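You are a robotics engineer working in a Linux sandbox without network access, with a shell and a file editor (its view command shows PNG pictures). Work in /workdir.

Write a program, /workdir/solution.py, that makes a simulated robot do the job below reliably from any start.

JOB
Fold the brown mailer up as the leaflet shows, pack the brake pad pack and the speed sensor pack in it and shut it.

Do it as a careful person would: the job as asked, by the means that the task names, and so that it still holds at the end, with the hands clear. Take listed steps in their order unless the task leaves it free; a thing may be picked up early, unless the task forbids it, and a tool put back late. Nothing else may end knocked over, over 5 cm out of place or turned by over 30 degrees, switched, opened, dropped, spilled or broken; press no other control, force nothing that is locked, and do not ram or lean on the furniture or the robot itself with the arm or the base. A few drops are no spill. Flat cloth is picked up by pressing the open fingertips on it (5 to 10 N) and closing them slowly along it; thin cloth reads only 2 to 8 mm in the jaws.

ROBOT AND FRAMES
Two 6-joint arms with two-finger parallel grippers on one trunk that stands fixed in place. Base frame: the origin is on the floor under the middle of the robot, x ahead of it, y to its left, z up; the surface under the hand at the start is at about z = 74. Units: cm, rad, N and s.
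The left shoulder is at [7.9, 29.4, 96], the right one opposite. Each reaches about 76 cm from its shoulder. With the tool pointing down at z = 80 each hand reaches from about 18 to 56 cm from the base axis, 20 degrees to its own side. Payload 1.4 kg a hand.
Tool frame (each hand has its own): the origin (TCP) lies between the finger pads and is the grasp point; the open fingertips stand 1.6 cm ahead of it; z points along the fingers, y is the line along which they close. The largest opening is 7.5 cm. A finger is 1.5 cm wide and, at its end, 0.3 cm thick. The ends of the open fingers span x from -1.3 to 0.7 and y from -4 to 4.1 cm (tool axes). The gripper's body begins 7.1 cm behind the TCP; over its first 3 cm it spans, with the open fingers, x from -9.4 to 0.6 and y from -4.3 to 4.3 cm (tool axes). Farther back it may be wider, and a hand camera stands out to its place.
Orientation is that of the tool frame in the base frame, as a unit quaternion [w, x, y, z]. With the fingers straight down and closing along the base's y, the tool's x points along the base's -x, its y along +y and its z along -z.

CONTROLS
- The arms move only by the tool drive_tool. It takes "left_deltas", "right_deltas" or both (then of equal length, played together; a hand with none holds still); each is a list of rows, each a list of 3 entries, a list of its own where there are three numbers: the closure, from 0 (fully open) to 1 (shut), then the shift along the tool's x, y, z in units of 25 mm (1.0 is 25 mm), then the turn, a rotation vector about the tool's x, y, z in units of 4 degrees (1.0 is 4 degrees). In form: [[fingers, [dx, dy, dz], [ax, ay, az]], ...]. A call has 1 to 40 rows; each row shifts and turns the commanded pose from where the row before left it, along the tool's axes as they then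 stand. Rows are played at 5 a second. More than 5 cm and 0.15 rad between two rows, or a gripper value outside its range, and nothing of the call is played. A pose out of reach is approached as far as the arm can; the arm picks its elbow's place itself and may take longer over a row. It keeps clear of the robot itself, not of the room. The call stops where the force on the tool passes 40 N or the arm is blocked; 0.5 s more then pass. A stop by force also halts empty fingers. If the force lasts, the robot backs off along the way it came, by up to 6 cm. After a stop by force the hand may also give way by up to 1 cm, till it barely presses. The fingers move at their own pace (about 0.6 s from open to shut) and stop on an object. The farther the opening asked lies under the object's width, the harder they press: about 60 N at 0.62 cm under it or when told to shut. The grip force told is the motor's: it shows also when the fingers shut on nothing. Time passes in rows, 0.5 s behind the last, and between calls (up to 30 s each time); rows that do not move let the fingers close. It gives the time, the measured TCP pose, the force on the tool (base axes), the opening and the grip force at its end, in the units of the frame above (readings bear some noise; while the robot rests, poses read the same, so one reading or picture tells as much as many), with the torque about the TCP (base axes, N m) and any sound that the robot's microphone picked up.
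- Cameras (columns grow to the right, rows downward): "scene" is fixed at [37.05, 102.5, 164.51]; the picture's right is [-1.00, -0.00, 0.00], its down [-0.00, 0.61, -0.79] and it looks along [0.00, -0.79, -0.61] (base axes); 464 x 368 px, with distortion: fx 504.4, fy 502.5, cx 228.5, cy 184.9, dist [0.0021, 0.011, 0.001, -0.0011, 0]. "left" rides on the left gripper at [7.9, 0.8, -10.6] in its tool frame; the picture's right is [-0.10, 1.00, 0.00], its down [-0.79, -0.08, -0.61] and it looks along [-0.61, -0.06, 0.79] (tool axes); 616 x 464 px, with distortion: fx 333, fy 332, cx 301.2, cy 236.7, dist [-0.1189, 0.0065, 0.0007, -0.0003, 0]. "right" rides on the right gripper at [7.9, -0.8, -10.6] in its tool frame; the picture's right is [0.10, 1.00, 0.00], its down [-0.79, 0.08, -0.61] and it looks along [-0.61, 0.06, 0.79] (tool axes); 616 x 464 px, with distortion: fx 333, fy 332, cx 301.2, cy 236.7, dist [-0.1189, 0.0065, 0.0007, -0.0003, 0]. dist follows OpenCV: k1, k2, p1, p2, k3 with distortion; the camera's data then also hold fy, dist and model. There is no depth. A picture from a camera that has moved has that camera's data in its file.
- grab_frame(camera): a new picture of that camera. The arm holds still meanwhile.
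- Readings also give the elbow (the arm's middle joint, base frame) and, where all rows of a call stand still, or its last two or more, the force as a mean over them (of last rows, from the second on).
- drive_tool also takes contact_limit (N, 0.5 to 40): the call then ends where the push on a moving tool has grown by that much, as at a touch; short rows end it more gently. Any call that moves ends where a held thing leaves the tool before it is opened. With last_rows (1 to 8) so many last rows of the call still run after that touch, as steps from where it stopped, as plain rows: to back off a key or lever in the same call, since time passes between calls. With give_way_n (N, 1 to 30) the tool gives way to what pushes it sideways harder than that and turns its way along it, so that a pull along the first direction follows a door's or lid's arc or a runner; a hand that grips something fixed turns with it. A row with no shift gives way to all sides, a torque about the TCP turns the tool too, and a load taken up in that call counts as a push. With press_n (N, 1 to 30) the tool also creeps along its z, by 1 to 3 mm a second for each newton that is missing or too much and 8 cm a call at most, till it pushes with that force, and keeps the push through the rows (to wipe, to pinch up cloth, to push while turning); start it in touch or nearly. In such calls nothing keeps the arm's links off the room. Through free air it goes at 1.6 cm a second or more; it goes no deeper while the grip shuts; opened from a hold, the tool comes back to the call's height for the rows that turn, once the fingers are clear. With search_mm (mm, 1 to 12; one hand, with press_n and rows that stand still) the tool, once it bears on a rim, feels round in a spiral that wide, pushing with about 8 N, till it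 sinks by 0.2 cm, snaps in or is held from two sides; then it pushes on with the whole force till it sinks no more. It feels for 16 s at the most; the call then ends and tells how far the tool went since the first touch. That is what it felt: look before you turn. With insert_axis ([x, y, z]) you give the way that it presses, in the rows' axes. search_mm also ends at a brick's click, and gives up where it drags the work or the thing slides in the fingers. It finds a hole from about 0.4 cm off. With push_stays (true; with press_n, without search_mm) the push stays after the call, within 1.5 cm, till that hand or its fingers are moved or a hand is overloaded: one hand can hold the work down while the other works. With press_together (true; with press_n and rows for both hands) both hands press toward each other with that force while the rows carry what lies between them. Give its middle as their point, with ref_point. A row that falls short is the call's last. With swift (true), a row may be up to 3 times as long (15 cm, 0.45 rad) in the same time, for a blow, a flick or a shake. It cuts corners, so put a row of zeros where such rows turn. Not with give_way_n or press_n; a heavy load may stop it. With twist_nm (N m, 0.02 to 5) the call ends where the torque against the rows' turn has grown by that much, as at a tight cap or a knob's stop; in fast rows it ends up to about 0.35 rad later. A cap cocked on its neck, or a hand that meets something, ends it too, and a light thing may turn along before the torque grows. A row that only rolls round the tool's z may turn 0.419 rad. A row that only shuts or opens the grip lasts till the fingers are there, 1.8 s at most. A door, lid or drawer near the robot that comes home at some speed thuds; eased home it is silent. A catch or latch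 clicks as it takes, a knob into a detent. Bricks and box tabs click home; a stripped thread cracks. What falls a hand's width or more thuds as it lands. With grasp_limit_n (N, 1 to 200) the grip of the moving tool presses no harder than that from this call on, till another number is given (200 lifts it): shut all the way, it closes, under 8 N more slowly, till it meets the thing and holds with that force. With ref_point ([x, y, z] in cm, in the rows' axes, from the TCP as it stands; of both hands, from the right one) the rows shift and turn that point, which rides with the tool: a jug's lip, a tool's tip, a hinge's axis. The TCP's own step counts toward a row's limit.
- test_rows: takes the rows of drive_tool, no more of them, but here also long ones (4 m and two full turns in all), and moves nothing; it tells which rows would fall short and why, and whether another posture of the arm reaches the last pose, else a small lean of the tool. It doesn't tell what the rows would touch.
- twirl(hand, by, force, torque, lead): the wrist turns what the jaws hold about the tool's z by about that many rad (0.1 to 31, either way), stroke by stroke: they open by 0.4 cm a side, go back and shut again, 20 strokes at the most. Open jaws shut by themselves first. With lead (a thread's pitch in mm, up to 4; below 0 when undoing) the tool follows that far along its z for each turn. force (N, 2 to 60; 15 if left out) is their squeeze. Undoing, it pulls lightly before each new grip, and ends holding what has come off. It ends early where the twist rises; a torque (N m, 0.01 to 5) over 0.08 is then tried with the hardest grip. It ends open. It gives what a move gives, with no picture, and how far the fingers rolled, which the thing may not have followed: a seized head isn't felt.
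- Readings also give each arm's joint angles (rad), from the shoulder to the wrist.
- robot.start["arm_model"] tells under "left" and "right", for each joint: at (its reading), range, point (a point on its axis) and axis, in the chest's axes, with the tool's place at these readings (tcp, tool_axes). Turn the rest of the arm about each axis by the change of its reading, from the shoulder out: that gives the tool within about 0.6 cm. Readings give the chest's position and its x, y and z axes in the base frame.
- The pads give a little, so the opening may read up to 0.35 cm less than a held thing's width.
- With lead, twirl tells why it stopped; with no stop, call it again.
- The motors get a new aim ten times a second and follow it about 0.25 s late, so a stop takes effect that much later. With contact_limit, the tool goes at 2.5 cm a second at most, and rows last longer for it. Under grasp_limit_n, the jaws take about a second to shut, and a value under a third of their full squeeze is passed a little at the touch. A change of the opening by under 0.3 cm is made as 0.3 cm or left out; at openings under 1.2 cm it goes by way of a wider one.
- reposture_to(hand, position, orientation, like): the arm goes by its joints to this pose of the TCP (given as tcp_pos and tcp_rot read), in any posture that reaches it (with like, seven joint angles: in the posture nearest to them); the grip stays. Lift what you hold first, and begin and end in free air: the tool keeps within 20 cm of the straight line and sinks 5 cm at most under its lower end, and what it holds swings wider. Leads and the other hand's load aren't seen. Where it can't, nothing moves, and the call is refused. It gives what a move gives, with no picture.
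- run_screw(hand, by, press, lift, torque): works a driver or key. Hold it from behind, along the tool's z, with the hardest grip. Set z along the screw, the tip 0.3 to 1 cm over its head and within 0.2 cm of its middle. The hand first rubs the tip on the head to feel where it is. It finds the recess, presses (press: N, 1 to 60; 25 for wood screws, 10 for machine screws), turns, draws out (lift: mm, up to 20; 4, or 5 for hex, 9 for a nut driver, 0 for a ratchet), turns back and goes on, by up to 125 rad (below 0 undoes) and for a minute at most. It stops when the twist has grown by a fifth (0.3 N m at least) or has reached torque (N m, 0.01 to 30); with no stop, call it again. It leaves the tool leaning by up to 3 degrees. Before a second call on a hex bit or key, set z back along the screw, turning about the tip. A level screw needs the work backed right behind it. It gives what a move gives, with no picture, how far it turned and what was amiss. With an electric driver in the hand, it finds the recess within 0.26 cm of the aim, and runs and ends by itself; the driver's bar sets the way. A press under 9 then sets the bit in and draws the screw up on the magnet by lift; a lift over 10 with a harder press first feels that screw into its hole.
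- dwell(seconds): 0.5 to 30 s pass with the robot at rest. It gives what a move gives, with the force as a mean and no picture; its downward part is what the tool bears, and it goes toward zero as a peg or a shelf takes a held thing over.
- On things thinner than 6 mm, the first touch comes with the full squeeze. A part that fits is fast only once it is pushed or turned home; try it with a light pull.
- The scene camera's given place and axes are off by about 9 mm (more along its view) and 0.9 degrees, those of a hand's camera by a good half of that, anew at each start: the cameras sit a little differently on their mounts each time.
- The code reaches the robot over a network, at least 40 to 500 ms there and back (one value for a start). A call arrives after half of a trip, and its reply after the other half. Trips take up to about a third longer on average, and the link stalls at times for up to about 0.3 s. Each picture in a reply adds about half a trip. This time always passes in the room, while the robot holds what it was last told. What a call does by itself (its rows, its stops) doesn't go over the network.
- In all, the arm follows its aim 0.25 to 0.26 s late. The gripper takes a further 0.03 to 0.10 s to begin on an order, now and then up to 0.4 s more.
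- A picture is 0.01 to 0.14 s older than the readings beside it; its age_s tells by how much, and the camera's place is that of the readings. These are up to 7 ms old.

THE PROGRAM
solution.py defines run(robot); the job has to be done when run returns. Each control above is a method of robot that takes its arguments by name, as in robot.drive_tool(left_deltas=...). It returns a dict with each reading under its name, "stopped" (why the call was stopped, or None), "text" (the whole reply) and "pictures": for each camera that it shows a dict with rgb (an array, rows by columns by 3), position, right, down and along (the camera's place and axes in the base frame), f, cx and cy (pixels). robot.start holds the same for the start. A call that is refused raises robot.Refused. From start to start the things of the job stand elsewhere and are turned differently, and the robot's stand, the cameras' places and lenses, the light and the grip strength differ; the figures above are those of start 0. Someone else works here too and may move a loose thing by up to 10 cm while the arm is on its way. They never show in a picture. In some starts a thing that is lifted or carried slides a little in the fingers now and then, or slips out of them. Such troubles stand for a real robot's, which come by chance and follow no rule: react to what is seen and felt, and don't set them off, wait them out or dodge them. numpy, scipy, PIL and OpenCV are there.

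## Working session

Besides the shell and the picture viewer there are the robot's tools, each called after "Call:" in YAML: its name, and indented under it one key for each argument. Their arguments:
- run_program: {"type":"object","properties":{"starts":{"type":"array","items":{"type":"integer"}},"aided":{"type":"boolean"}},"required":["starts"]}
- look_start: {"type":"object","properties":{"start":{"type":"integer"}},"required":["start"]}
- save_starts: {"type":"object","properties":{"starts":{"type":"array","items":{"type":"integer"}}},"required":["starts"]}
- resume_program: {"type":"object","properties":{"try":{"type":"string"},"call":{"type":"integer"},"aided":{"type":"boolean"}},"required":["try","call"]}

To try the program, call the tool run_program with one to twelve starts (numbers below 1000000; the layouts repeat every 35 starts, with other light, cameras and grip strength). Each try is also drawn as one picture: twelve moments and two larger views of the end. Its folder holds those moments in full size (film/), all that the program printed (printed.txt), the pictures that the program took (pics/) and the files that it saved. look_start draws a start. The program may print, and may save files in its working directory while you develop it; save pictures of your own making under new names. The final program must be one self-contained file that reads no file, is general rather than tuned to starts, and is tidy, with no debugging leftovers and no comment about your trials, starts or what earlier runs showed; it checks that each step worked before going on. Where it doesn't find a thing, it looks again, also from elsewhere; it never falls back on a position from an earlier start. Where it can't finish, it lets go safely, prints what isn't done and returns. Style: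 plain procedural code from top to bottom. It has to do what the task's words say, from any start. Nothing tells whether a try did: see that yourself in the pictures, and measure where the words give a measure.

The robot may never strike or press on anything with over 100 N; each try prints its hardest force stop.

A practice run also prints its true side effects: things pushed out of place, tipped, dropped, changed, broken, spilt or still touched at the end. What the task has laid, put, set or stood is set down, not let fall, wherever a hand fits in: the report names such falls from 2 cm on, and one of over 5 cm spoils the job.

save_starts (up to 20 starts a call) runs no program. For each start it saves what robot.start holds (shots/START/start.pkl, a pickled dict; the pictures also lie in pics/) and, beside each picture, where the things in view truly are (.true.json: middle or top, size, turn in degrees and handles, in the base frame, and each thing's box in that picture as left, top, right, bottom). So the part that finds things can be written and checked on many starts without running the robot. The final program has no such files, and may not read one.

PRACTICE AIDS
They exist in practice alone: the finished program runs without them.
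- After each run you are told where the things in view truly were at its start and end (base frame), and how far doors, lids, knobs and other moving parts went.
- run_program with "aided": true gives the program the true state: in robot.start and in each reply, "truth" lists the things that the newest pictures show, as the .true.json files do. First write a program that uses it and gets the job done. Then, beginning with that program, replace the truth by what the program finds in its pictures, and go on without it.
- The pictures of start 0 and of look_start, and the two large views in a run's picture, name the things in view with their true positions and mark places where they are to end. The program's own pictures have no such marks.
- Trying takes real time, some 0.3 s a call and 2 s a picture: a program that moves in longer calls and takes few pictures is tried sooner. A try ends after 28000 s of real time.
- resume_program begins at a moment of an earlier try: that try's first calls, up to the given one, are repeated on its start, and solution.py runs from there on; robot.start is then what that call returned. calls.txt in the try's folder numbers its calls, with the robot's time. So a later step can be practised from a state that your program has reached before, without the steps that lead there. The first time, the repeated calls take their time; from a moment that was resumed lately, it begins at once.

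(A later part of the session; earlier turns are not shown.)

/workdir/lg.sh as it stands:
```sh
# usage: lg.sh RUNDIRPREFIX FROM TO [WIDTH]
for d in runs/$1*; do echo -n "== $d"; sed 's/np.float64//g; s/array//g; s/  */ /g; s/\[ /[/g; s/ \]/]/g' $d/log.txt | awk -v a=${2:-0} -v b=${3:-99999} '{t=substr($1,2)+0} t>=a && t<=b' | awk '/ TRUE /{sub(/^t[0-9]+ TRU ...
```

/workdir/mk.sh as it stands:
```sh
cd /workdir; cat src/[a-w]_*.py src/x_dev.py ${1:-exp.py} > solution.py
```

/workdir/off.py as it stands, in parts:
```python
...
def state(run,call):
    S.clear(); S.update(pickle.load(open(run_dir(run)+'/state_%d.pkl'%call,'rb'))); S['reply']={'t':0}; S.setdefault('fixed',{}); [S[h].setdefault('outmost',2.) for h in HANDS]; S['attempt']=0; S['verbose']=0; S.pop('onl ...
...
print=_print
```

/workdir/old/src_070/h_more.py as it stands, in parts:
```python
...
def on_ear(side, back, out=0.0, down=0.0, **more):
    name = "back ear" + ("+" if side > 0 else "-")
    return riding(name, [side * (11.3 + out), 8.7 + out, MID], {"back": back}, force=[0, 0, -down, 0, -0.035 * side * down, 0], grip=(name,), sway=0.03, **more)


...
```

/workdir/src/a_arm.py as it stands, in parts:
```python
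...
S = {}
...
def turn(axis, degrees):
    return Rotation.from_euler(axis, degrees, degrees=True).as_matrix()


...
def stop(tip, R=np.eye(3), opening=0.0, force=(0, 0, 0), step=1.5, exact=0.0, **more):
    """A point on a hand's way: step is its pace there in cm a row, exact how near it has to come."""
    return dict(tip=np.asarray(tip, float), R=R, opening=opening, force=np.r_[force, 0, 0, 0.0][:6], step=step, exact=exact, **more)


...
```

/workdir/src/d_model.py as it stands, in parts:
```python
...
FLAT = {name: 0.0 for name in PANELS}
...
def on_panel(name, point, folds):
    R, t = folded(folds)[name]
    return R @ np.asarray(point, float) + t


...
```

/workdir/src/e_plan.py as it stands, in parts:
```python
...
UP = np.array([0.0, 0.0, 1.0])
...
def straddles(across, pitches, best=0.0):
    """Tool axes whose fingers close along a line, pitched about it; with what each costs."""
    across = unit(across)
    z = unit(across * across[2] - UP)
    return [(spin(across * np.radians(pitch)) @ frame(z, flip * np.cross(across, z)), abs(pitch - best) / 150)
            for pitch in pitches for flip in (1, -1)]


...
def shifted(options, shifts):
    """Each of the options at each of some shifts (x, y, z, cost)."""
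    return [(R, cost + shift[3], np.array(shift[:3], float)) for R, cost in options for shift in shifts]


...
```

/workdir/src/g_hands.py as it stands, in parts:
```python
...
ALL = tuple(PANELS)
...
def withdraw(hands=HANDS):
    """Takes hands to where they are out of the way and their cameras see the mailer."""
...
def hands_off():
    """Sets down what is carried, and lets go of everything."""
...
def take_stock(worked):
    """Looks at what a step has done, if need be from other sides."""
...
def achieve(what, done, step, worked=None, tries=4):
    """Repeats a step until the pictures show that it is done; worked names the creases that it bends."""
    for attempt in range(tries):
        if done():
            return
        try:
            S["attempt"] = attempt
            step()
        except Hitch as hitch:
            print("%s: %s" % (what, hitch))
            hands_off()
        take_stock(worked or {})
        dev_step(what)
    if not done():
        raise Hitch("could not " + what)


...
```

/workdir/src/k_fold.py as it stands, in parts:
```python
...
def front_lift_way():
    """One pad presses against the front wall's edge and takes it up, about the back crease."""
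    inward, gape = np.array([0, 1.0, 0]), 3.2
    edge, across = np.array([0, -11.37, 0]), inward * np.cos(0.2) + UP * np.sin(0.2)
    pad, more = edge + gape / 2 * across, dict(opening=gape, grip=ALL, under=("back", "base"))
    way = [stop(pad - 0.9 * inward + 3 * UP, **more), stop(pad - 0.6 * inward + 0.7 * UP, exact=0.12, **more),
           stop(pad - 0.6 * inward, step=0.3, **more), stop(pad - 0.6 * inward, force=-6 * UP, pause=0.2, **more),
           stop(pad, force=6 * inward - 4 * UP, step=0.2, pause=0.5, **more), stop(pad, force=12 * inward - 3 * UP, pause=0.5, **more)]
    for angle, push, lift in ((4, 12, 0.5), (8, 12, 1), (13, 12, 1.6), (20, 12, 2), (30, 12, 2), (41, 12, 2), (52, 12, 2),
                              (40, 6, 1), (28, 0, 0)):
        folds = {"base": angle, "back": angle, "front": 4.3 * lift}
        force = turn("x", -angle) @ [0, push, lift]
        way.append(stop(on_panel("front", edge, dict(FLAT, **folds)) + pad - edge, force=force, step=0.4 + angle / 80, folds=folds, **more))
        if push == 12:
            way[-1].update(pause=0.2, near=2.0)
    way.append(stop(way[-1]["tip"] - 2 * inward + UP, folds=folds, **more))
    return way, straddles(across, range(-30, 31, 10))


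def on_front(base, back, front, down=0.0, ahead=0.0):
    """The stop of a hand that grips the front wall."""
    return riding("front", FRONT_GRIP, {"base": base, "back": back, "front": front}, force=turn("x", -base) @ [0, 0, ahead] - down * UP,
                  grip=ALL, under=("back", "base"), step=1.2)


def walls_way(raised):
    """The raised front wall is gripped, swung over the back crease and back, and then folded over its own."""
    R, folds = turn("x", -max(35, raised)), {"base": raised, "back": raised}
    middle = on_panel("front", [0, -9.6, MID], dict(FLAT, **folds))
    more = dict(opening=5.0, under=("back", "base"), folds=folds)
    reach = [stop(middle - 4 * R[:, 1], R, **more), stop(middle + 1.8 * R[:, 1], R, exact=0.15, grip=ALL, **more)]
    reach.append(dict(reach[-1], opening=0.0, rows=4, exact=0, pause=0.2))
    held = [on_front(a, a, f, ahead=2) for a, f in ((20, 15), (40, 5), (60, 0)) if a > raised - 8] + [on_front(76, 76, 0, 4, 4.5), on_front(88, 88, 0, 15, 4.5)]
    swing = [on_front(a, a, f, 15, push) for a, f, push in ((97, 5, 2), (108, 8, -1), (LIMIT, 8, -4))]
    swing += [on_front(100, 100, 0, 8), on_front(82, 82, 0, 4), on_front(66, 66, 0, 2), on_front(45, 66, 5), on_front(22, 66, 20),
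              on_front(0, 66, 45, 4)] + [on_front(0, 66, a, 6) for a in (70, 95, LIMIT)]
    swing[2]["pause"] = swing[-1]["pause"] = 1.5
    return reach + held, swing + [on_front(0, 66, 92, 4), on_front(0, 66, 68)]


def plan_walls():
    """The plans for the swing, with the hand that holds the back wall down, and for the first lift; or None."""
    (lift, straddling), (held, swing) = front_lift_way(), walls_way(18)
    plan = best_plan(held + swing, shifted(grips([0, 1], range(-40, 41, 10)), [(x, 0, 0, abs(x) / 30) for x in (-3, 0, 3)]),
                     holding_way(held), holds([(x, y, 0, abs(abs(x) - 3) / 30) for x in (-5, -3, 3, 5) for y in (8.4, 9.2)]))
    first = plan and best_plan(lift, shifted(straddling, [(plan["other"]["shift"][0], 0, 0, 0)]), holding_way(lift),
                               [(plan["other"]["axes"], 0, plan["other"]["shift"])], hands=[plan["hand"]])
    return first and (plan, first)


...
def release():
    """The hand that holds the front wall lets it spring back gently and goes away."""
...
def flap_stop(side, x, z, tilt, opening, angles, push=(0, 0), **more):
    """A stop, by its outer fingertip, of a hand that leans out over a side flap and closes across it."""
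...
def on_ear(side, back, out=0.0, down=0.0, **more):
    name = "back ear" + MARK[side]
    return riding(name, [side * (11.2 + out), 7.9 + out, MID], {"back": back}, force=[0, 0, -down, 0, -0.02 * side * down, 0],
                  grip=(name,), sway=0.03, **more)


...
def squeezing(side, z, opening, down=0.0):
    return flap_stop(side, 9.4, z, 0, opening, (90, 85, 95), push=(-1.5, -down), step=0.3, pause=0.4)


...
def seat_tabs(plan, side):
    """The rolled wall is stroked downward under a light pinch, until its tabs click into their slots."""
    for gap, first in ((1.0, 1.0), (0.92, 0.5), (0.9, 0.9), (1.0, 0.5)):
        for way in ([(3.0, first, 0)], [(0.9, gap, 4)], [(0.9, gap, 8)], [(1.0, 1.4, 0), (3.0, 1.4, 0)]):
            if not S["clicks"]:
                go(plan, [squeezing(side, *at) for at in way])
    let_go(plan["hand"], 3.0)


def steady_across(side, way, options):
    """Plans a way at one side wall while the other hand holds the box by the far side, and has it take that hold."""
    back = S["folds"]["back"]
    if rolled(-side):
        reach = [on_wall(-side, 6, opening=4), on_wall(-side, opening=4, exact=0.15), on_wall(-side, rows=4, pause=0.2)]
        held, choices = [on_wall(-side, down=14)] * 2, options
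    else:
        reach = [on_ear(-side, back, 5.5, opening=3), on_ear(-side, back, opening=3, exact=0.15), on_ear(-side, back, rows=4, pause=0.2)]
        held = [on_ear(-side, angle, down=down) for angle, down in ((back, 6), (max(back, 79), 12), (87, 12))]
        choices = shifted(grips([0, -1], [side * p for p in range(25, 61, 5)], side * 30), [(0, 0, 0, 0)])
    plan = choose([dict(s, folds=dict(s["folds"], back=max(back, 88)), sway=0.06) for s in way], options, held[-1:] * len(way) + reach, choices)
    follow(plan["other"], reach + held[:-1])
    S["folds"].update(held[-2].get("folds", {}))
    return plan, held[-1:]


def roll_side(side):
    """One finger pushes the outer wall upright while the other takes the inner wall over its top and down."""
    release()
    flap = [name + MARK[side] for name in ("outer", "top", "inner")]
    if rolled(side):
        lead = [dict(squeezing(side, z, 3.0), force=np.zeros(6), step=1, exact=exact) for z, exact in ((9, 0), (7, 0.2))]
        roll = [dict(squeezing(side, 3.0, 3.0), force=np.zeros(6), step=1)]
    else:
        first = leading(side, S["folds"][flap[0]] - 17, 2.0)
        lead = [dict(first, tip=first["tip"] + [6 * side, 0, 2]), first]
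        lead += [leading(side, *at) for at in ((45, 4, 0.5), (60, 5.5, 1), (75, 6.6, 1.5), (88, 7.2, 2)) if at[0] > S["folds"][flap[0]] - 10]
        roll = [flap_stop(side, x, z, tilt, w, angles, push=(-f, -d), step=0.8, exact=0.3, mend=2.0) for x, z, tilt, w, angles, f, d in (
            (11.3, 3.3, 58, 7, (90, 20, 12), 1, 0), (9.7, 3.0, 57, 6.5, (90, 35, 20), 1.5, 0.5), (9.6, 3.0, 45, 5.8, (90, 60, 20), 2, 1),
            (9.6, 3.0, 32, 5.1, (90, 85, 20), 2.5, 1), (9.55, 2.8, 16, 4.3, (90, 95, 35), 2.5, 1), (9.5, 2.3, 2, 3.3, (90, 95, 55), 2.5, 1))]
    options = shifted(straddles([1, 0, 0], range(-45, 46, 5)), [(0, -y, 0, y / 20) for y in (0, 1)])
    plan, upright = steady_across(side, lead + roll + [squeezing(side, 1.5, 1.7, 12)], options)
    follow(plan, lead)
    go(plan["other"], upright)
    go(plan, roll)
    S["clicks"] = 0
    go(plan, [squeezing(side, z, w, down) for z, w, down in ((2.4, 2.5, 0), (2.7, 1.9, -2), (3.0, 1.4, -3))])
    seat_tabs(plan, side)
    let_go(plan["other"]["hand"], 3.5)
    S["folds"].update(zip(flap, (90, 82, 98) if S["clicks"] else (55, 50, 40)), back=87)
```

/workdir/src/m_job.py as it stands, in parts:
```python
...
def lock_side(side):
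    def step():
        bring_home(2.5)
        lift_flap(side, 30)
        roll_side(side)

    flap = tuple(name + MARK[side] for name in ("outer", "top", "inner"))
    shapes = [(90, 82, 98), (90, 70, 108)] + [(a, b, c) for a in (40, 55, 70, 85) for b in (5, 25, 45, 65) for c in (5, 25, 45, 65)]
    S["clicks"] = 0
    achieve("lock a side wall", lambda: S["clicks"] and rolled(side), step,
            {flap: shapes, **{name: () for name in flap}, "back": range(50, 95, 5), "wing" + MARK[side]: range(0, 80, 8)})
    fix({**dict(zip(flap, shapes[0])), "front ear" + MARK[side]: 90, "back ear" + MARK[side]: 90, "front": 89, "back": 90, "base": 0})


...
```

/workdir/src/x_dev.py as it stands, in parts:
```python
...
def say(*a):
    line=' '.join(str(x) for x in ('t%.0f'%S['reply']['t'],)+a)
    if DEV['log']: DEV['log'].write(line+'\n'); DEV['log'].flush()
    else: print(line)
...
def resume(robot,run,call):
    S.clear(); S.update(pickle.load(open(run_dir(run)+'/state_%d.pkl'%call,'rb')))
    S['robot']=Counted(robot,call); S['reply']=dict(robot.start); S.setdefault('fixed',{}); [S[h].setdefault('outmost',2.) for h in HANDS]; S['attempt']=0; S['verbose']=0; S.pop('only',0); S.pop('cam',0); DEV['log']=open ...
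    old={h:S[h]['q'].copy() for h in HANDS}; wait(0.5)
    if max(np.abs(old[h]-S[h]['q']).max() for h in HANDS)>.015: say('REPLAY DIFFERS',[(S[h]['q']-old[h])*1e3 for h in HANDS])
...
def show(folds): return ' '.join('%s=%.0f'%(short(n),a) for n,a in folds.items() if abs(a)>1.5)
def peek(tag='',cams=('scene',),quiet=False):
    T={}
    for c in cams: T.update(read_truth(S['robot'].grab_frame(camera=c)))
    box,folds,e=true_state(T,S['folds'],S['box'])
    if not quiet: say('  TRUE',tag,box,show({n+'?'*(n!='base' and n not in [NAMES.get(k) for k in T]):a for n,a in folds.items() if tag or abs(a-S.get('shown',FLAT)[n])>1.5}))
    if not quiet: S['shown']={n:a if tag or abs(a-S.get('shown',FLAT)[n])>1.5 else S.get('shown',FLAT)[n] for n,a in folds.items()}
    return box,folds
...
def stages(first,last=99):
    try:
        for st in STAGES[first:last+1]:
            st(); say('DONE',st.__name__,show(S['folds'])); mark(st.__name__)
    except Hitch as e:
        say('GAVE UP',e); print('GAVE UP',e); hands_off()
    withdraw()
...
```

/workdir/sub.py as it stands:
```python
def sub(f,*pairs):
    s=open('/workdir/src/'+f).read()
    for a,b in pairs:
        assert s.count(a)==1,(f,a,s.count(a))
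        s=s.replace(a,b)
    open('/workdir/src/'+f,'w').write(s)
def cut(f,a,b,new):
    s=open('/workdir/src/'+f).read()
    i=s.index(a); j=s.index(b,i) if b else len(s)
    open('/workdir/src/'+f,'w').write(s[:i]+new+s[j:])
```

```bash
cd /workdir; python3 - <<'E'
exec(open('/workdir/sub.py').read())
sub('k_fold.py',
("""    pad, more = edge + gape / 2 * across, dict(opening=gape, grip=ALL, under=("back", "base"))
""","""    pad, more = edge + gape / 2 * across, dict(opening=gape, grip=ALL, under=("back", "base"), folds=FLAT)
"""),
("""        folds = {"base": angle, "back": angle, "front": 4.3 * lift}
        force = turn("x", -angle) @ [0, push, lift]
        way.append(stop(on_panel("front", edge, dict(FLAT, **folds)) + pad - edge, force=force, step=0.4 + angle / 80, folds=folds, **more))
""","""        more["folds"], force = dict(FLAT, base=angle, back=angle, front=4.3 * lift), turn("x", -angle) @ [0, push, lift]
        way.append(stop(on_panel("front", edge, more["folds"]) + pad - edge, force=force, step=0.4 + angle / 80, **more))
"""),
("way.append(stop(way[-1][\"tip\"] - 2 * inward + UP, folds=folds, **more))","way.append(stop(way[-1][\"tip\"] - 2 * inward + UP, **more))"),
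("""    R, folds = turn("x", -max(35, raised)), {"base": raised, "back": raised}
""","""    R, folds = turn("x", -max(35, raised)), {"base": raised, "back": raised, "front": 0.0}
"""),
("[on_front(76, 76, 0, 4, 4.5), on_front(88, 88, 0, 15, 4.5)]","[on_front(76, 76, 0, 8, 5.2), on_front(88, 88, 0, 15, 4.5)]"),
("front_lift_way(), walls_way(18)","front_lift_way(), walls_way(max(S[\"folds\"][\"base\"], 18))"),
("force=[0, 0, -down, 0, -0.02 * side * down, 0],\n                  grip=(name,)","force=[0, 0, -down, 0, -0.035 * side * down, 0],\n                  grip=(name,)"),
("push=(-1.5, -down), step=0.3, pause=0.4)","push=(-1.5, -down), step=0.3, pause=0.4, near=3.0)"),
("[(0.9, gap, 8)], [(1.0, 1.4, 0), (3.0, 1.4, 0)]):","[(0.9, gap, 8)], [(1.1, gap, 0), (1.1, 1.4, 0), (3.0, 1.4, 0)]):"),
("""        lead = [dict(squeezing(side, z, 3.0), force=np.zeros(6), step=1, exact=exact) for z, exact in ((9, 0), (7, 0.2))]
        roll = [dict(squeezing(side, 3.0, 3.0), force=np.zeros(6), step=1)]
""","""        lead = [flap_stop(side, 11.1, z, 0, 4.5, (90, 85, 95), exact=exact) for z, exact in ((9, 0), (7, 0.2))]
        roll = [flap_stop(side, 11.1, 3.0, 0, 4.5, (90, 85, 95), step=1, near=2.0)]
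"""),
("push=(-f, -d), step=0.8, exact=0.3, mend=2.0) for x, z, tilt, w, angles, f, d in (","push=(-f, -d), step=0.8, exact=0.3, mend=2.0, near=3.0) for x, z, tilt, w, angles, f, d in ("),
("options = shifted(straddles([1, 0, 0], range(-45, 46, 5)), [(0, -y, 0, y / 20) for y in (0, 1)])","options = shifted(straddles([1, 0, 0], range(-45, 46, 5), 40), [(0, y, 0, (0.5 - y) / 15) for y in (0.5, 0, -1)])"),
("back=max(back, 88)), sway=0.06)","back=max(back, 88)), sway=0.1)"),
)
sub('g_hands.py',("""        take_stock(worked or {})
""","""        take_stock(worked or {})
        if S.get("hold") and not done():
            release()
            take_stock(worked or {})
"""))
sub('m_job.py',("""range(0, 80, 8)})""","""range(0, 80, 8)}, tries=6)"""))
E
cat > t.py <<'E'
exec(open('/workdir/off.py').read())
for run,call,f in (('114_start5',305,lambda:roll_side(1)),('114_start7',329,lambda:roll_side(1)),('114_start5',417,lambda:roll_side(-1)),('114_start5',481,lambda:roll_side(-1)),('114_start6',169,raise_walls),('114_start6',127,raise_walls)):
    state(run,call); print(run,call,S['box'],show(S['folds']))
    try: f()
    except Hitch as e: print(e)
E
python3 t.py
```

```text
114_start5 305 [ 40.3   0.8 -92.9] front=92 back=55 fe+=96 be+=83 outer+=36 fe-=92 be-=87 outer-=39 inner-=2
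t8 plan right 0.92 [0.  0.5 0. ] tilt40 az90 | [0. 0. 0.] tilt90 az-40
114_start7 329 [ 40.3  -5.8 -94.3] front=91 back=55 fe+=92 be+=84 outer+=43 inner+=2 fe-=102 be-=89 outer-=43
t9 plan right 0.85 [0.  0.5 0. ] tilt40 az90 | [0. 0. 0.] tilt90 az-35
114_start5 417 [ 40.9  -0.3 -90.5] front=89 back=90 fe+=90 be+=90 wing+=20 outer+=90 top+=82 inner+=98 fe-=94 be-=88 outer-=34 inner-=3
t0 plan left 0.67 [0.  0.5 0. ] tilt40 az90 | [0.  0.5 0. ] tilt45 az90
114_start5 481 [ 41.1  -1.5 -92.4] front=89 back=90 fe+=90 be+=90 wing+=20 outer+=90 top+=82 inner+=98 fe-=93 be-=88 outer-=94 top-=82 inner-=97
t0 plan left 0.72 [0.  0.5 0. ] tilt40 az90 | [0.  0.5 0. ] tilt45 az90
114_start6 169 [  42.9   -2.1 -207.5] base=34 front=4 back=35
t0 plan left 0.43 [0. 0. 0.] tilt90 az130 | [-3.   9.2  0. ] tilt15 az-60
114_start6 127 [  44.3    0.1 -208.5] 
t0 plan left 1.00 [3. 0. 0.] tilt90 az120 | [-3.   8.4  0. ] tilt28 az-60
```

```bash
cd /workdir; cat > exp.py <<'E'
def run(robot):
    resume(robot,'114_start5',305)
    try:
        S.update(verbose=1,only='right',cam=('scene',))
        lock_side(1)
        S.update(verbose=0)
        lock_side(-1)
    except Hitch as e: say(e); hands_off()
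    withdraw(); peek('end',('left','right'))
E
sh mk.sh
```

```text
(no output)
```

Call:
resume_program:
  try: "114_start5"
  call: 305
  aided: true

```text
start 5: the program ran to its end; ended at 975 s after 183 calls; force stops 0; side effects: none; picture: runs/119_start5/film.png
truly, at the start (base frame, cm): brown mailer middle [48.9, -6.0, 74.1], turned -7.0 degrees; brake pad pack middle [33.6, 19.2, 74.8], turned -171.0 degrees; brown mailer inside top [49.0, -5.6, 74.3], turned -7.0 degrees; speed sensor pack middle [41.5, -25.2, 74.8], turned 113.0 degrees; brown mailer left front ear middle [36.5, -13.0, 74.1], turned to -0.0 degrees (shut 90.0, open 0.0); brown mailer left back ear middle [38.5, 3.7, 74.1], turned to 0.0 degrees (shut 90.0, open 0.0); brown mailer left lid wing middle [40.6, 12.1, 74.1], turned to 0.0 degrees (shut 90.0, open 0.0); brown mailer front wall middle [47.9, -14.5, 74.1], turned to 0.0 degrees (shut 90.0, open 0.0); brown mailer left outer wall middle [36.7, -4.6, 74.1], turned to -0.0 degrees (shut 90.0, open 0.0); brown mailer left inner wall middle [30.4, -3.9, 74.1], turned to 0.0 degrees (shut 90.0, open 0.0); brown mailer left wall top middle [33.5, -4.2, 74.1], turned to 0.0 degrees (shut 90.0, open 0.0); brown mailer lid middle [50.9, 10.8, 74.1], turned to -0.0 degrees (shut 90.0, open 0.0); brown mailer back wall middle [49.9, 2.5, 74.1], turned to -0.0 degrees (shut 90.0, open 0.0); brown mailer tuck flap middle [51.8, 18.8, 74.1], turned to -0.0 degrees (shut 90.0, open 0.0); brown mailer right front ear middle [59.4, -15.7, 74.1], turned to -0.0 degrees (shut 90.0, open 0.0); brown mailer right outer wall middle [61.1, -7.4, 74.1], turned to -0.0 degrees (shut 90.0, open 0.0)
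truly, at the end (base frame, cm): brown mailer middle [41.7, -1.9, 74.1], turned -92.0 degrees; brake pad pack middle [41.6, 41.4, 74.8], turned -160.0 degrees; brown mailer inside top [42.1, -1.9, 74.3], turned -92.0 degrees; speed sensor pack middle [39.8, -42.2, 74.8], turned -21.0 degrees; brown mailer right lid wing middle [47.1, -12.4, 85.5], turned to 0.5 degrees (shut 90.0, open 0.0); brown mailer left lid wing middle [47.9, 8.2, 85.5], turned to 0.4 degrees (shut 90.0, open 0.0); brown mailer right wall top middle [41.3, -10.9, 80.0], turned to 81.8 degrees (shut 90.0, open 0.0); brown mailer tuck flap middle [47.7, -2.1, 93.5], turned to 0.1 degrees (shut 90.0, open 0.0); brown mailer left wall top middle [42.0, 7.2, 80.0], turned to 81.0 degrees (shut 90.0, open 0.0); brown mailer right outer wall middle [41.3, -11.2, 77.1], turned to 89.6 degrees (shut 90.0, open 0.0); brown mailer right inner wall middle [41.3, -10.5, 77.2], turned to 97.4 degrees (shut 90.0, open 0.0); brown mailer right front ear middle [38.1, -10.7, 76.9], turned to 89.5 degrees (shut 90.0, open 0.0); brown mailer right back ear middle [44.5, -11.0, 77.0], turned to 89.5 degrees (shut 90.0, open 0.0); brown mailer left outer wall middle [42.1, 7.5, 77.1], turned to 89.6 degrees (shut 90.0, open 0.0); brown mailer left front ear middle [38.9, 7.3, 76.9], turned to 89.5 degrees (shut 90.0, open 0.0); brown mailer left inner wall middle [42.0, 6.8, 77.2], turned to 98.2 degrees (shut 90.0, open 0.0)
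truly, parts that move: brown mailer left front ear turns from 90 (shut) to 0 (open) degrees: -0 at the start, -0 to 93.4 on the way, 89.5 at the end; brown mailer left back ear turns from 90 (shut) to 0 (open) degrees: 0 at the start, 0 to 90.2 on the way, 89.5 at the end; brown mailer left lid wing turns from 90 (shut) to 0 (open) degrees: 0 at the start, 0 to 0.4 on the way, 0.4 at the end; brown mailer front wall turns from 90 (shut) to 0 (open) degrees: 0 at the start, 0 to 90.1 on the way, 89.5 at the end; brown mailer left outer wall turns from 90 (shut) to 0 (open) degrees: -0 at the start, -0 to 90.5 on the way, 89.6 at the end; brown mailer left inner wall turns from 90 (shut) to 0 (open) degrees: 0 at the start, 0 to 110.6 on the way, 98.2 at the end; brown mailer left wall top turns from 90 (shut) to 0 (open) degrees: 0 at the start, 0 to 99.6 on the way, 81 at the end; brown mailer lid turns from 90 (shut) to 0 (open) degrees: -0 at the start, -0.3 to -0 on the way, -0.2 at the end
```

```bash
cd /workdir; sh lg.sh 119 0 9999 200
```

```text
== runs/119_start5
t692 plan right 0.92 [0. 0.5 0.] tilt40 az90 | [0. 0. 0.] tilt90 az-40
t698 obs312 lr 0.92 [40.5 0.8 -92.9] err[-0.7 0.6 0.5] 
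t714 obs321 r 0.79 [40.4 1.6 -93.9] err[-0. 0.5 0.4] 
t720 [11.7 0.5 6.7] r tip [11.5 0.4 6.8] F [4.7 -2.4 5.1] op 6.96 0.1 => [40.5 1.1 -94.3] front?=85 back?=80 lid?=-3 fe+=94 be+=89 outer+=89 top+=4 inner+=3 fe-=93 be-=89 outer-=40
t726 [9.4 0.5 6.3] r tip [9.5 0.8 6.6] F [1. 0.1 4.8] op 6.96 1.0 => [40.4 1.2 -95.] back?=88 top+=21 inner+=11 be-=87
t728 [7.9 0.5 5.7] r tip [8.1 0.7 5.8] F [6.2 -3.1 6.7] op 6.68 0.1 => [40.4 1.2 -95.] top+=44
t733 [7.5 0.5 5.1] r tip [7.4 0.3 5.] F [-1.6 1.7 4.8] op 5.8 0.9 => [40.4 1.4 -95.3] top+=71
t738 [7.4 0.5 4.4] r tip [7.3 0.3 4.4] F [5.2 -8.7 6.7] op 5.02 1.1 => [40.4 1.5 -95.6] top+=91
t743 [7.5 0.5 3.4] r tip [7.2 0.6 3.5] F [-1.1 -1. 4.6] op 4.18 1.1 => [40.4 1.5 -95.7] top+=97 inner+=29
t749 [7.9 0.5 2.4] r tip [7.5 0.7 2.4] F [0.7 -1.4 5.] op 3.28 1.4 => [40.4 1.6 -95.8] fe+=92 top+=99 inner+=50
t751 [8.2 0.5 2.4] r tip [7.8 0.8 2.5] F [7.5 -3.1 0.] op 2.48 3.5 => [40.4 1.6 -95.9] front?=87 fe+=91 inner+=60
t753 [8.4 0.5 2.7] r tip [8.1 0.8 2.7] F [-7.1 5.4 -8.5] op 2.0 9.2 => [40.4 1.7 -96.2] front?=85 top+=87 inner+=78 be-=89
t755 [8.7 0.5 3.] r tip [8.4 0.7 3.1] F [-6.1 5.6 -9.6] op 1.44 7.5 => [40.3 1.7 -96.7] base=3 back?=91 top+=73 inner+=99
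t757 [8.9 0.5 3.] r tip [8.4 0.6 3.] F [-7.5 3.6 -6.3] op 1.06 6.4 => [40.3 1.8 -96.9] top+=70 inner+=108
t760 [8.9 0.5 0.9] r tip [8.4 0.8 1.7] F [-0.1 -3.1 11.5] op 1.04 6.1 => [40.4 1.7 -96.4] back=88
t763 [8.9 0.5 0.9] r tip [8.5 0.9 1.2] F [-0.6 -1.1 11.9] op 1.04 6.3 => [40.4 1.7 -96.4] 
t765 [8.9 0.5 1.1] r tip [8.5 1. 1.3] F [0.9 1.4 1.4] op 1.04 5.6 => [40.4 1.7 -96.4] 
t766 [8.7 0.5 1.1] r tip [8.3 0.9 1.4] F [6. -3.4 1.7] op 1.44 0.1 => [40.4 1.7 -96.4] 
t769 [8.7 0.5 3.] r tip [8.3 0.9 3.3] F [2.7 1.3 -6.4] op 1.44 0.3 => [40.4 1.7 -96.7] 
t771 [9.1 0.5 3.] r tip [8.4 0.9 3.3] F [-9.3 4.5 -0.4] op 0.9 30.6 => [40.4 1.7 -96.7] top+=72
t775 [8.9 0.5 0.9] r tip [8.6 0.4 0.8] F [2. 0.1 5.9] op 1.2 1.2 => [40.5 1.7 -96.] top+=74 inner+=105
t777 [8.9 0.5 0.9] r tip [8.4 0.4 0.7] F [-2.9 2.4 -1.8] op 0.96 5.9 => [40.5 1.7 -96.] top+=77 inner+=103
t779 [8.9 0.5 1.1] r tip [8.6 0.7 0.9] F [-1. 0.5 -10.5] op 0.96 6.1 => [40.5 1.7 -96.1] 
t781 [8.7 0.5 1.1] r tip [8.4 0.7 1.4] F [2.8 0.3 -6.] op 1.26 0.5 => [40.5 1.7 -96.1] inner+=102
t784 [8.7 0.5 3.] r tip [8.4 0.7 3.2] F [2.2 0.2 -6.4] op 1.26 0.0 => [40.5 1.7 -96.3] top+=79
t786 [8.9 0.5 3.] r tip [8.6 0.8 3.3] F [-6.5 3.3 -0.4] op 0.98 3.5 => [40.4 1.7 -96.4] 
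t789 HEARD click, click
t789 [8.9 0.5 0.9] r tip [8.5 1.2 1.7] F [-0.4 -0.1 9.8] op 1.0 4.8 => [40.4 1.7 -96.3] front?=88 top+=81 inner+=99
t790 [8.5 1.2 1.7] r tip [8.7 1.4 1.7] F [-2.7 1.4 2.1] op 0.96 2.9
t793 [8.6 -3.2 6.5] r tip [8.5 -2.7 7.2] F [-4.9 5.6 -1.9] op 2.96 0.1
t812 obs399 lr 0.95 [39.7 2.3 -95.3] err[-0.7 0.5 0.4] top+=84/81 be+=82/90  M399
t812 plan left 1.00 [0. 0. 0.] tilt90 az90 
t824 obs403 lr 0.90 [39.8 2.4 -94.9] err[-0.6 0.6 0.7] 
t849 obs418 lr 0.94 [41.3 -0.1 -89.6] err[-0.4 0.6 0.8]  M418
t849 plan left 0.81 [0. 0.5 0.] tilt45 az90 | [0. 0.5 0.] tilt35 az90
t858 obs421 lr 0.86 [41.4 -0.2 -89.7] err[-0.2 0.5 0.7] 
t874 obs430 l 0.76 [41.4 -0.5 -89.5] err[-0. 0.5 -0.1] 
t951 HEARD click, click
t973 obs486 lr 0.87 [41.3 -1.3 -92.2] err[-0.4 0.5 0.2] wing-=4/0 top-=74/81 fe-=93/90 inner-=103/98  M486 => end [41.7 -1.9 -92.4] front?=90 back?=89 fe+=90 be+=90 outer+=90 top+=82 inner+=97 fe-=90 
```

```bash
cd /workdir; python3 - <<'E'
exec(open('/workdir/sub.py').read())
sub('k_fold.py',("((1.0, 1.0), (0.92, 0.5), (0.9, 0.9), (1.0, 0.5)):","((1.0, 1.0), (0.92, 0.5), (0.9, 0.9), (1.0, 0.5), (0.85, 0.85), (0.95, 0.95)):"))
E
cat > exp.py <<'E'
def run(robot):
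    resume(robot,'114_start6',169)
    stages(1,1)
E
sh mk.sh; cat src/f_cam.py
```

```text
# ---------------------------------------------------------------- cameras

BRAKE, SENSOR = "brake pad pack", "speed sensor pack"
PACKS = {BRAKE: np.array([7.5, 4.8, 1.7]), SENSOR: np.array([8.5, 4.5, 1.7])}


def project(view, points):
    d = (np.asarray(points, float) - view["p"]) @ view["R"]
    depth = np.maximum(d[..., 2], 1e-3)
    x, y = d[..., 0] / depth, d[..., 1] / depth
    k1, k2, p1, p2 = view["dist"][:4]
    r2 = np.minimum(x * x + y * y, 2.6)
    k = 1 + k1 * r2 + k2 * r2 * r2
    u = view["f"] * (x * k + 2 * p1 * x * y + p2 * (r2 + 2 * x * x)) + view["cx"]
    v = view["fy"] * (y * k + p1 * (r2 + 2 * y * y) + 2 * p2 * x * y) + view["cy"]
    return np.clip(np.stack([u, v], -1), -1e4, 1e4)


def rays_through(view, uv):
    """The rays through pixels, in the camera's axes."""
    lens = np.array([[view["f"], 0, view["cx"]], [0, view["fy"], view["cy"]], [0, 0, 1.0]])
    flat = cv2.undistortPoints(np.asarray(uv, float).reshape(-1, 1, 2), lens, view["dist"])[:, 0]
    return np.c_[flat, np.ones(len(flat))]


def sample(image, uv, outside=0.0):
    uv = np.asarray(uv, np.float32)
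    if not uv.size:
        return uv[..., 0]
    return cv2.remap(image, uv[..., 0], uv[..., 1], cv2.INTER_LINEAR, borderValue=outside).reshape(uv.shape[:-1])


def mount(hand, errors):
    """The hand camera's place and axes in the tool frame."""
    along = unit([-0.609, -0.059 * SIDE[hand], 0.791])
    R = frame(along, [-0.097 * SIDE[hand], 0.995, 0.0])
    return np.array([7.9, 0.8 * SIDE[hand], -10.6]) + errors[6:9], spin(errors[9:12]) @ R


def camera_pose(view, errors):
    p, R = true_pose(view["hand"], view["q"], view["lag"], errors)
    at, axes = mount(view["hand"], errors)
    return p + R @ at, R @ axes


def arms_in(view):
    """Where the hand's own fingers and the other arm hide things in a picture."""
    hand, other = view["hand"], S[OTHER[view["hand"]]]
    at, axes = mount(hand, S[hand]["errors"])
    p, R = forward(hand, view["q"])
    own = (dict(view, p=p + R @ at, R=R @ axes), *arm_balls(hand, view["q"], view["opening"]), 0.3, LIMBS[:3])
    others = (view, *arm_balls(OTHER[hand], other["q"] + deflection(other["q"], other["errors"]), other["opening"]), 1.0, LIMBS)
    mask, angles = np.zeros(view["layers"].shape[1:], np.uint8), np.arange(8) * np.pi / 4
    for eye, centres, radii, margin, limbs in (own, others):
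        ring = np.c_[np.cos(angles), np.sin(angles)] @ eye["R"][:, :2].T
        for limb in limbs:
            limb = limb[(centres[limb] - eye["p"]) @ eye["R"][:, 2] > 3]
            if len(limb):
                uv = project(eye, centres[limb, None] + (radii[limb, None, None] + margin) * ring)
                cv2.fillConvexPoly(mask, cv2.convexHull(uv.reshape(-1, 2).astype(np.int32)), 1)
    return mask


def view_of(hand, picture):
    """A picture as layers of light, yellow and red, with the arm's posture and what the arms hide."""
    arm = S[hand]
    image = np.log(cv2.GaussianBlur(np.asarray(picture["rgb"], np.float32), (0, 0), 0.7) + 8)
    view = {"hand": hand, "q": arm["q"], "lag": arm["lag"], "opening": arm["opening"],
            "layers": np.stack([image.mean(2), image[..., 1] - image[..., 2], image[..., 0] - image[..., 1]]),
            "f": picture["f"], "fy": picture.get("fy", picture["f"]), "cx": picture["cx"], "cy": picture["cy"],
            "dist": np.array(picture.get("dist", [0.0] * 5), float)}
    coarse = view["layers"][:, ::4, ::4]
    arm["whites"].append(np.median(coarse[:, coarse[0] >= np.percentile(coarse[0], 85)], axis=1))
    view["p"], view["R"] = camera_pose(view, arm["errors"])
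    view["hidden"] = arms_in(view)
    return developed(view)


def developed(view):
    """Sets a view's colours against the table's white, and marks where it shows card."""
    whites = np.array(S[view["hand"]]["whites"])
    white = np.median(whites[whites[:, 0] > whites[:, 0].max() - 0.4], axis=0)
    light, yellow, red = view["layers"] - white[:, None, None]
    card = np.clip(yellow / 0.3, 0, 1) * ((red > -0.03) & (red < 0.65))
    paints = {BRAKE: opened((red - yellow > 0.33) & (light > -1.8), 2), SENSOR: opened((yellow < -0.25) & (red < -0.1), 2)}
    hidden = np.any([view["hidden"]] + [hull_of(largest(grown(paint, 7))) | grown(paint, 7) for paint in paints.values()], 0)
    clear = (~hidden | (cv2.erode(card, np.ones((3, 3))) > 0.6)).astype(np.float32)
    grid = np.mgrid[4:light.shape[1]:9, 4:light.shape[0]:9].reshape(2, -1).T
    votes = np.clip(3 * sample(card, grid) - 1.5, -0.5, 0.5) * sample(clear, grid)
    view["p"], view["R"] = camera_pose(view, S[view["hand"]]["errors"])
    return dict(view, light=light, yellow=yellow, red=red, card=card, paints=paints, clear=clear,
                rays=rays_through(view, grid[votes != 0]), votes=votes[votes != 0])


def look(hand):
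    """A view from a hand's camera, once its arm is at rest."""
    for _ in range(3):
        picture = listen(S["robot"].grab_frame(camera=hand))["pictures"][hand]
        p, R = forward(hand, S[hand]["q"])
        if np.linalg.norm(picture["position"] - p - R @ mount(hand, ERROR_MEAN)[0]) < 0.45:
            break
        wait(0.6)
    return view_of(hand, picture)


# ---------------------------------------------------------------- following the mailer in the pictures

def bounds_table():
    """The planes that bound the panels (owner, normal, limit), and points along their edges (owner, place, two normals)."""
    planes, edges = [], []
    for k, panel in enumerate(PANELS.values()):
        planes += [(k, *normal, 0, limit) for normal, limit in zip(panel["normals"], panel["limits"])]
        planes += [(k, 0, 0, 1, 2 * MID), (k, 0, 0, -1, 0)]
        for a, b, normal in zip(panel["corners"], np.roll(panel["corners"], -1, 0), panel["normals"]):
            count = int(np.linalg.norm(b - a) / 0.7)
            edges += [(k, *(a + (b - a) * (i + 0.5) / count), MID + face * MID, *normal, 0, 0, 0, face) for i in range(count) for face in (1, -1)]
    return np.array(planes), np.array(edges)


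PLANES, EDGES = bounds_table()
LINEAGE = np.eye(len(PANELS))
for _index, _panel in enumerate(PANELS.values()):
    if _panel["parent"]:
        LINEAGE[_index] += LINEAGE[list(PANELS).index(_panel["parent"])]
FOLDS = slice(3, 3 + len(PANELS))
ERRORS = {hand: slice(FOLDS.stop + k * len(ERROR_MEAN), FOLDS.stop + (k + 1) * len(ERROR_MEAN)) for k, hand in enumerate(HANDS)}
# How far joints and camera may be off in one picture alone, and how far an arm's errors may change between two looks.
JITTER = np.r_[0.001 + 0.5 * BACKLASH, [0.03] * 3, [0.0005] * 3]
DRIFT = np.r_[[0.0015] * 6, [0.0001] * 10, [0.05] * 3, [0.0001] * 3]


def placed(box, folds):
    """The panels' turns and shifts in the base frame."""
    origin, B = box_frame(box)
    places = list(folded(folds).values())[1:]
    return B @ np.array([R for R, _ in places]), origin + np.array([t for _, t in places]) @ B.T


def first_hits(eye, rays, R, t):
    """Which panel each ray from the eye meets first (-1: none), and at what multiple of its length."""
    owner = PLANES[:, 0].astype(int)
    normals = np.einsum("pij,pj->pi", R[owner], PLANES[:, 1:4])
    slope = (normals @ rays.T + 1e-12).astype(np.float32)
    at = (PLANES[:, 4] + ((t[owner] - eye) * normals).sum(1)).astype(np.float32)[:, None] / slope
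    spans = [(np.where(slope[owner == k] < 0, at[owner == k], 0).max(0), np.where(slope[owner == k] < 0, 1e9, at[owner == k]).min(0)) for k in range(len(R))]
    depth = np.array([np.where(enter < leave, enter, 1e9) for enter, leave in spans])
    return np.where(depth.min(0) < 1e9, depth.argmin(0), -1), depth.min(0)


def seen_edges(view, R, t):
    """The points of the panels' edges that should show in a picture."""
    owner = EDGES[:, 0].astype(int)
    points, side, face = np.einsum("nij,nkj->kni", R[owner], EDGES[:, 1:].reshape(-1, 3, 3))
    points = points + t[owner]
    rays, along, uv = points - view["p"], np.cross(side, face), project(view, points)
    out = np.cross(along, rays)
    keep = ((side * rays).sum(1) * (face * rays).sum(1) < 0) & (np.linalg.norm(out, axis=1) > 0.3 * np.linalg.norm(rays, axis=1))
    keep &= (rays @ view["R"][:, 2] > 3) & (sample(view["clear"], uv) > 0.9)
    out *= (np.sign((out * (side + face)).sum(1)) / np.linalg.norm(out, axis=1))[:, None]
    owner, points, rays, along, uv, out = [a[keep] for a in (owner, points, rays, along, uv, out)]
    pixel = rays @ view["R"][:, 2:] / view["f"]
    inside = first_hits(view["p"], rays - 0.7 * pixel * out, R, t)[0]
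    outside, beyond = first_hits(view["p"], rays + (3 * pixel + 0.1) * out, R, t)
    level = (np.abs((R[outside, :, 2] * R[owner, :, 2]).sum(1)) > 0.9) & (np.abs(((points - t[outside]) * R[outside, :, 2]).sum(1) - MID) < 0.6)
    keep = (inside == owner) & ((outside < 0) | (~level & ((beyond - 1) * np.linalg.norm(rays, axis=1) > -0.8)))
    across = (project(view, points + 0.01 * along) - uv)[:, ::-1] * [1, -1]
    across /= np.linalg.norm(across, axis=1)[:, None]
    gain = ((project(view, points + 0.01 * out) - uv) * across).sum(1)[:, None] / 0.01
    edges = dict(owner=owner, points=points, uv=uv, across=across * np.sign(gain), pull=out * np.abs(gain), rim=outside < 0)
    return {key: value[keep] for key, value in edges.items()}


def find_edges(view, edges, span):
    """How many pixels off its place each edge is found within a span, and how plain it is (0 to 1)."""
    steps = np.linspace(-1, 1, 33) * np.reshape(span, (-1, 1))
    half = np.maximum(1.5, np.reshape(span, (-1, 1)) / 16)
    inner, outer = [edges["uv"][:, None] + (steps + shift)[..., None] * edges["across"][:, None] for shift in (-half, half)]
    card, clear = sample(view["card"], inner), sample(view["clear"], 2 * outer - inner) * sample(view["clear"], inner)
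    rim = card - sample(view["card"], outer)
    shade = np.abs(sample(view["light"], inner) - sample(view["light"], outer)) * card * sample(view["card"], outer)
    plain = np.where(edges["rim"][:, None], rim, np.tanh(shade / 0.25)) * clear
    best = (plain * np.exp(-np.linspace(-1, 1, 33) ** 2)).argmax(1)[:, None]
    top, steps = np.take_along_axis(plain, best, 1), np.broadcast_to(steps, plain.shape)
    weight = np.maximum(plain - 0.6 * top, 1e-9) * (np.abs(steps - np.take_along_axis(steps, best, 1)) < 1.6 * half)
    return (weight * steps).sum(1) / weight.sum(1), np.clip(top[:, 0], 0, 1)


def likeness(views, box, folds, fine=True):
    """How well a state of the mailer explains some pictures."""
    R, t = placed(box, folds)
    total = 0.0
    for view in views:
        pick = slice(None, None, 1 if fine else 4)
        total += view["votes"][pick] @ (first_hits(view["p"], view["rays"][pick] @ view["R"].T, R, t)[0] >= 0)
        if fine:
            total += (find_edges(view, seen_edges(view, R, t), 2.5)[1] - 0.4).sum()
    return total


def belief():
    return np.r_[S["box"], [S["folds"][name] for name in PANELS], S["left"]["errors"], S["right"]["errors"]]


def believe(x, spread):
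    S.update(box=x[:3].copy(), folds={name: max(angle, -25 * ("ear" in name)) for name, angle in zip(PANELS, x[FOLDS])}, spread=spread)
    for hand in HANDS:
        S[hand]["errors"] = x[ERRORS[hand]].copy()


def slopes(view, errors, edges, box, R, t):
    """How the edges move in a picture with the mailer's pose, its folds and the arm's errors."""
    pull, points = edges["pull"], edges["points"]
    if "slopes" not in view:
        moved = [camera_pose(view, errors + 1e-4 * e) for e in np.eye(len(errors))]
        view["slopes"] = np.array([np.r_[p - view["p"], unspin(axes @ view["R"].T)] for p, axes in moved]).T / 1e-4
    hinges = t + np.einsum("kij,kj->ki", R, [panel["crease"] for panel in PANELS.values()])
    axes = np.einsum("kij,kj->ki", R, [panel["axis"] for panel in PANELS.values()])
    by_fold = np.einsum("nki,ki->nk", np.cross(points[:, None] - hinges, pull[:, None]), axes) * LINEAGE[edges["owner"]]
    by_heading = np.cross(points - box_frame(box)[0], pull)[:, 2]
    return np.c_[pull[:, :2], np.radians(np.c_[by_heading, by_fold])], -np.c_[pull, np.cross(points - view["p"], pull)] @ view["slopes"]


def fit(views, start, spread):
    """Fits the mailer and the arms' errors to the edges in some pictures, from a belief and its spread.

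    Gives the new belief, its spread, and the share of the mailer's outline that was found in its place.
    """
    size = len(start)
    prior = np.diag(np.r_[np.zeros(size), np.tile(JITTER, len(views))] ** 2)
    prior[:size, :size] = spread
    weights, change = np.linalg.inv(prior), np.zeros(len(prior))
    for shrink in (1, 0.55, 0.3, 0.15, 0.07, 0, 0):
        x = start + change[:size]
        R, t = placed(x[:3], dict(zip(PANELS, x[FOLDS])))
        rows = []
        for k, view in enumerate(views):
            own = slice(size + len(JITTER) * k, size + len(JITTER) * (k + 1))
            errors = x[ERRORS[view["hand"]]].copy()
            errors[:len(JITTER)] += change[own]
            view["p"], view["R"] = camera_pose(view, errors)
            edges = seen_edges(view, R, t)
            J = np.zeros((len(edges["rim"]), len(prior)))
            J[:, :FOLDS.stop], by_error = slopes(view, errors, edges, x[:3], R, t)
            J[:, ERRORS[view["hand"]]], J[:, own] = by_error, by_error[:, :len(JITTER)]
            span = np.maximum(shrink * np.minimum(2.5 * np.sqrt(((J @ prior) * J).sum(1)), 60), 3.5)
            off, plain = find_edges(view, edges, span)
            noise = np.hypot(np.maximum(0.7, span / 4), 0.06 * np.linalg.norm(edges["pull"], axis=1)) * np.where(edges["rim"], 1, 1.8)
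            rows.append(np.c_[off, noise, (plain > 0.3) & (edges["rim"] | (span < 8)), edges["rim"], J])
        rows = np.concatenate(rows)
        (off, noise, used, rim), J = rows[:, :4].T, rows[:, 4:]
        step = np.zeros(len(prior))
        for _ in range(4):
            w = used / (noise ** 2 + (off - J @ step) ** 2) / 4
            information = J.T @ (J * w[:, None]) + weights
            step = np.linalg.solve(information, J.T @ (w * off) - weights @ change)
        change += step
    found = (rim * used * (np.abs(off - J @ step) < 2 * noise)).sum()
    return start + change[:size], np.linalg.inv(information)[:size, :size], found / (rim.sum() + 10)


def loosened(stir, worked=()):
    """The belief's spread after the mailer may have been stirred, and some creases have been worked."""
    bends = [0.05 if name in S["fixed"] else 0.2 if name == "base" else stir * min(0.4 + S["folds"][name] / 8, 3) for name in PANELS]
    spread = S["spread"] + np.diag(np.r_[stir * np.array([0.7, 0.7, 2.5]), bends, DRIFT, DRIFT] ** 2)
    for creases in worked:
        together = 10.0 * np.isin(list(PANELS), creases)
        spread[FOLDS, FOLDS] += np.outer(together, together)
    return spread


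def fix(angles):
    """Notes creases that can no longer move."""
    S["fixed"].update(angles)
    S["folds"].update(angles)
    for name in angles:
        k = FOLDS.start + list(PANELS).index(name)
        S["spread"][k] = S["spread"][:, k] = 0


def searched(views, x):
    """The belief with the mailer wherever, near its last place, it covers the most card in some pictures."""
    x, folds = x.copy(), dict(zip(PANELS, x[FOLDS]))
    for step, reach in ((np.array([3.5, 3.5, 15]), (4, 4, 2)), (np.array([1.2, 1.2, 5]), (2, 2, 2))):
        boxes = x[:3] + step * (np.array(list(np.ndindex(*[2 * n + 1 for n in reach]))) - reach)
        x[:3] = max(boxes, key=lambda box: likeness(views, box, folds, fine=False))
    return x


def track(views, worked=None, stir=1.0):
    """Updates the belief from some pictures; each crease that was worked is sought among some angles. Says whether they fit."""
    worked = {creases: angles for creases, angles in (worked or {}).items() if creases not in S["fixed"]}
    start, spread = belief(), loosened(stir, worked)
    for lost in (False, True):
        if lost:
            for view in views:
                view["p"], view["R"] = camera_pose(view, S[view["hand"]]["errors"])
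            start, spread = searched(views, start), loosened(2.0, worked)
        x, after, share = fit(views, start, spread)
        if any(len(angles) for angles in worked.values()):
            folds = dict(zip(PANELS, x[FOLDS]))
            for creases, angles in worked.items():
                names = np.atleast_1d(creases).tolist()
                trials = [folds] + [dict(folds, **dict(zip(names, np.broadcast_to(angle, len(names))))) for angle in angles]
                folds = max(trials, key=lambda trial: likeness(views, x[:3], trial))
            x, after, share = fit(views, np.r_[x[:3], list(folds.values()), start[FOLDS.stop:]], spread)
        S["share"] = share
        if share > 0.6:
            believe(x, after)
            return True
    return False


FINGER_ENDS = np.array([[0.45, -3.9, TIP], [0.45, 3.9, TIP]])


def fit_fingers(hand, views):
    """Corrects the camera's place on a hand by where the open fingers end in its pictures, in which only they stay dark."""
    def ends_at(errors):
        return project(dict(views[0], **dict(zip("pR", mount(hand, errors)))), FINGER_ENDS).ravel()

    gray, ends = np.exp(np.percentile([view["light"] for view in views], 90, axis=0)).astype(np.float32), []
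    for u, v in ends_at(ERROR_MEAN).reshape(2, 2).astype(int):
        patch = cv2.resize(gray[v - 55:v + 75, u - 55:u + 55], None, fx=4, fy=4)
        ground, finger = np.percentile(patch, [70, 4])
        mask = cv2.morphologyEx((patch < finger + 0.45 * (ground - finger)).astype(np.uint8), cv2.MORPH_OPEN, np.ones((9, 9)))
        _, labels, stats, _ = cv2.connectedComponentsWithStats(mask)
        rows, columns = np.nonzero(labels == 1 + stats[1:, 4].argmax())
        ends += [u - 55.5 + (columns[rows < rows.min() + 10].mean() + 0.5) / 4, v - 55.5 + rows.min() / 4]
    errors, spread, J = S[hand]["errors"], S["spread"], np.zeros((4, len(S["spread"])))
    J[:, ERRORS[hand]] = np.array([ends_at(errors + 1e-4 * e) - ends_at(errors) for e in np.eye(len(errors))]).T / 1e-4
    gain = spread @ J.T @ np.linalg.inv(J @ spread @ J.T + 0.6 ** 2 * np.eye(4))
    believe(belief() + gain @ (ends - ends_at(errors)), spread - gain @ J @ spread)
```

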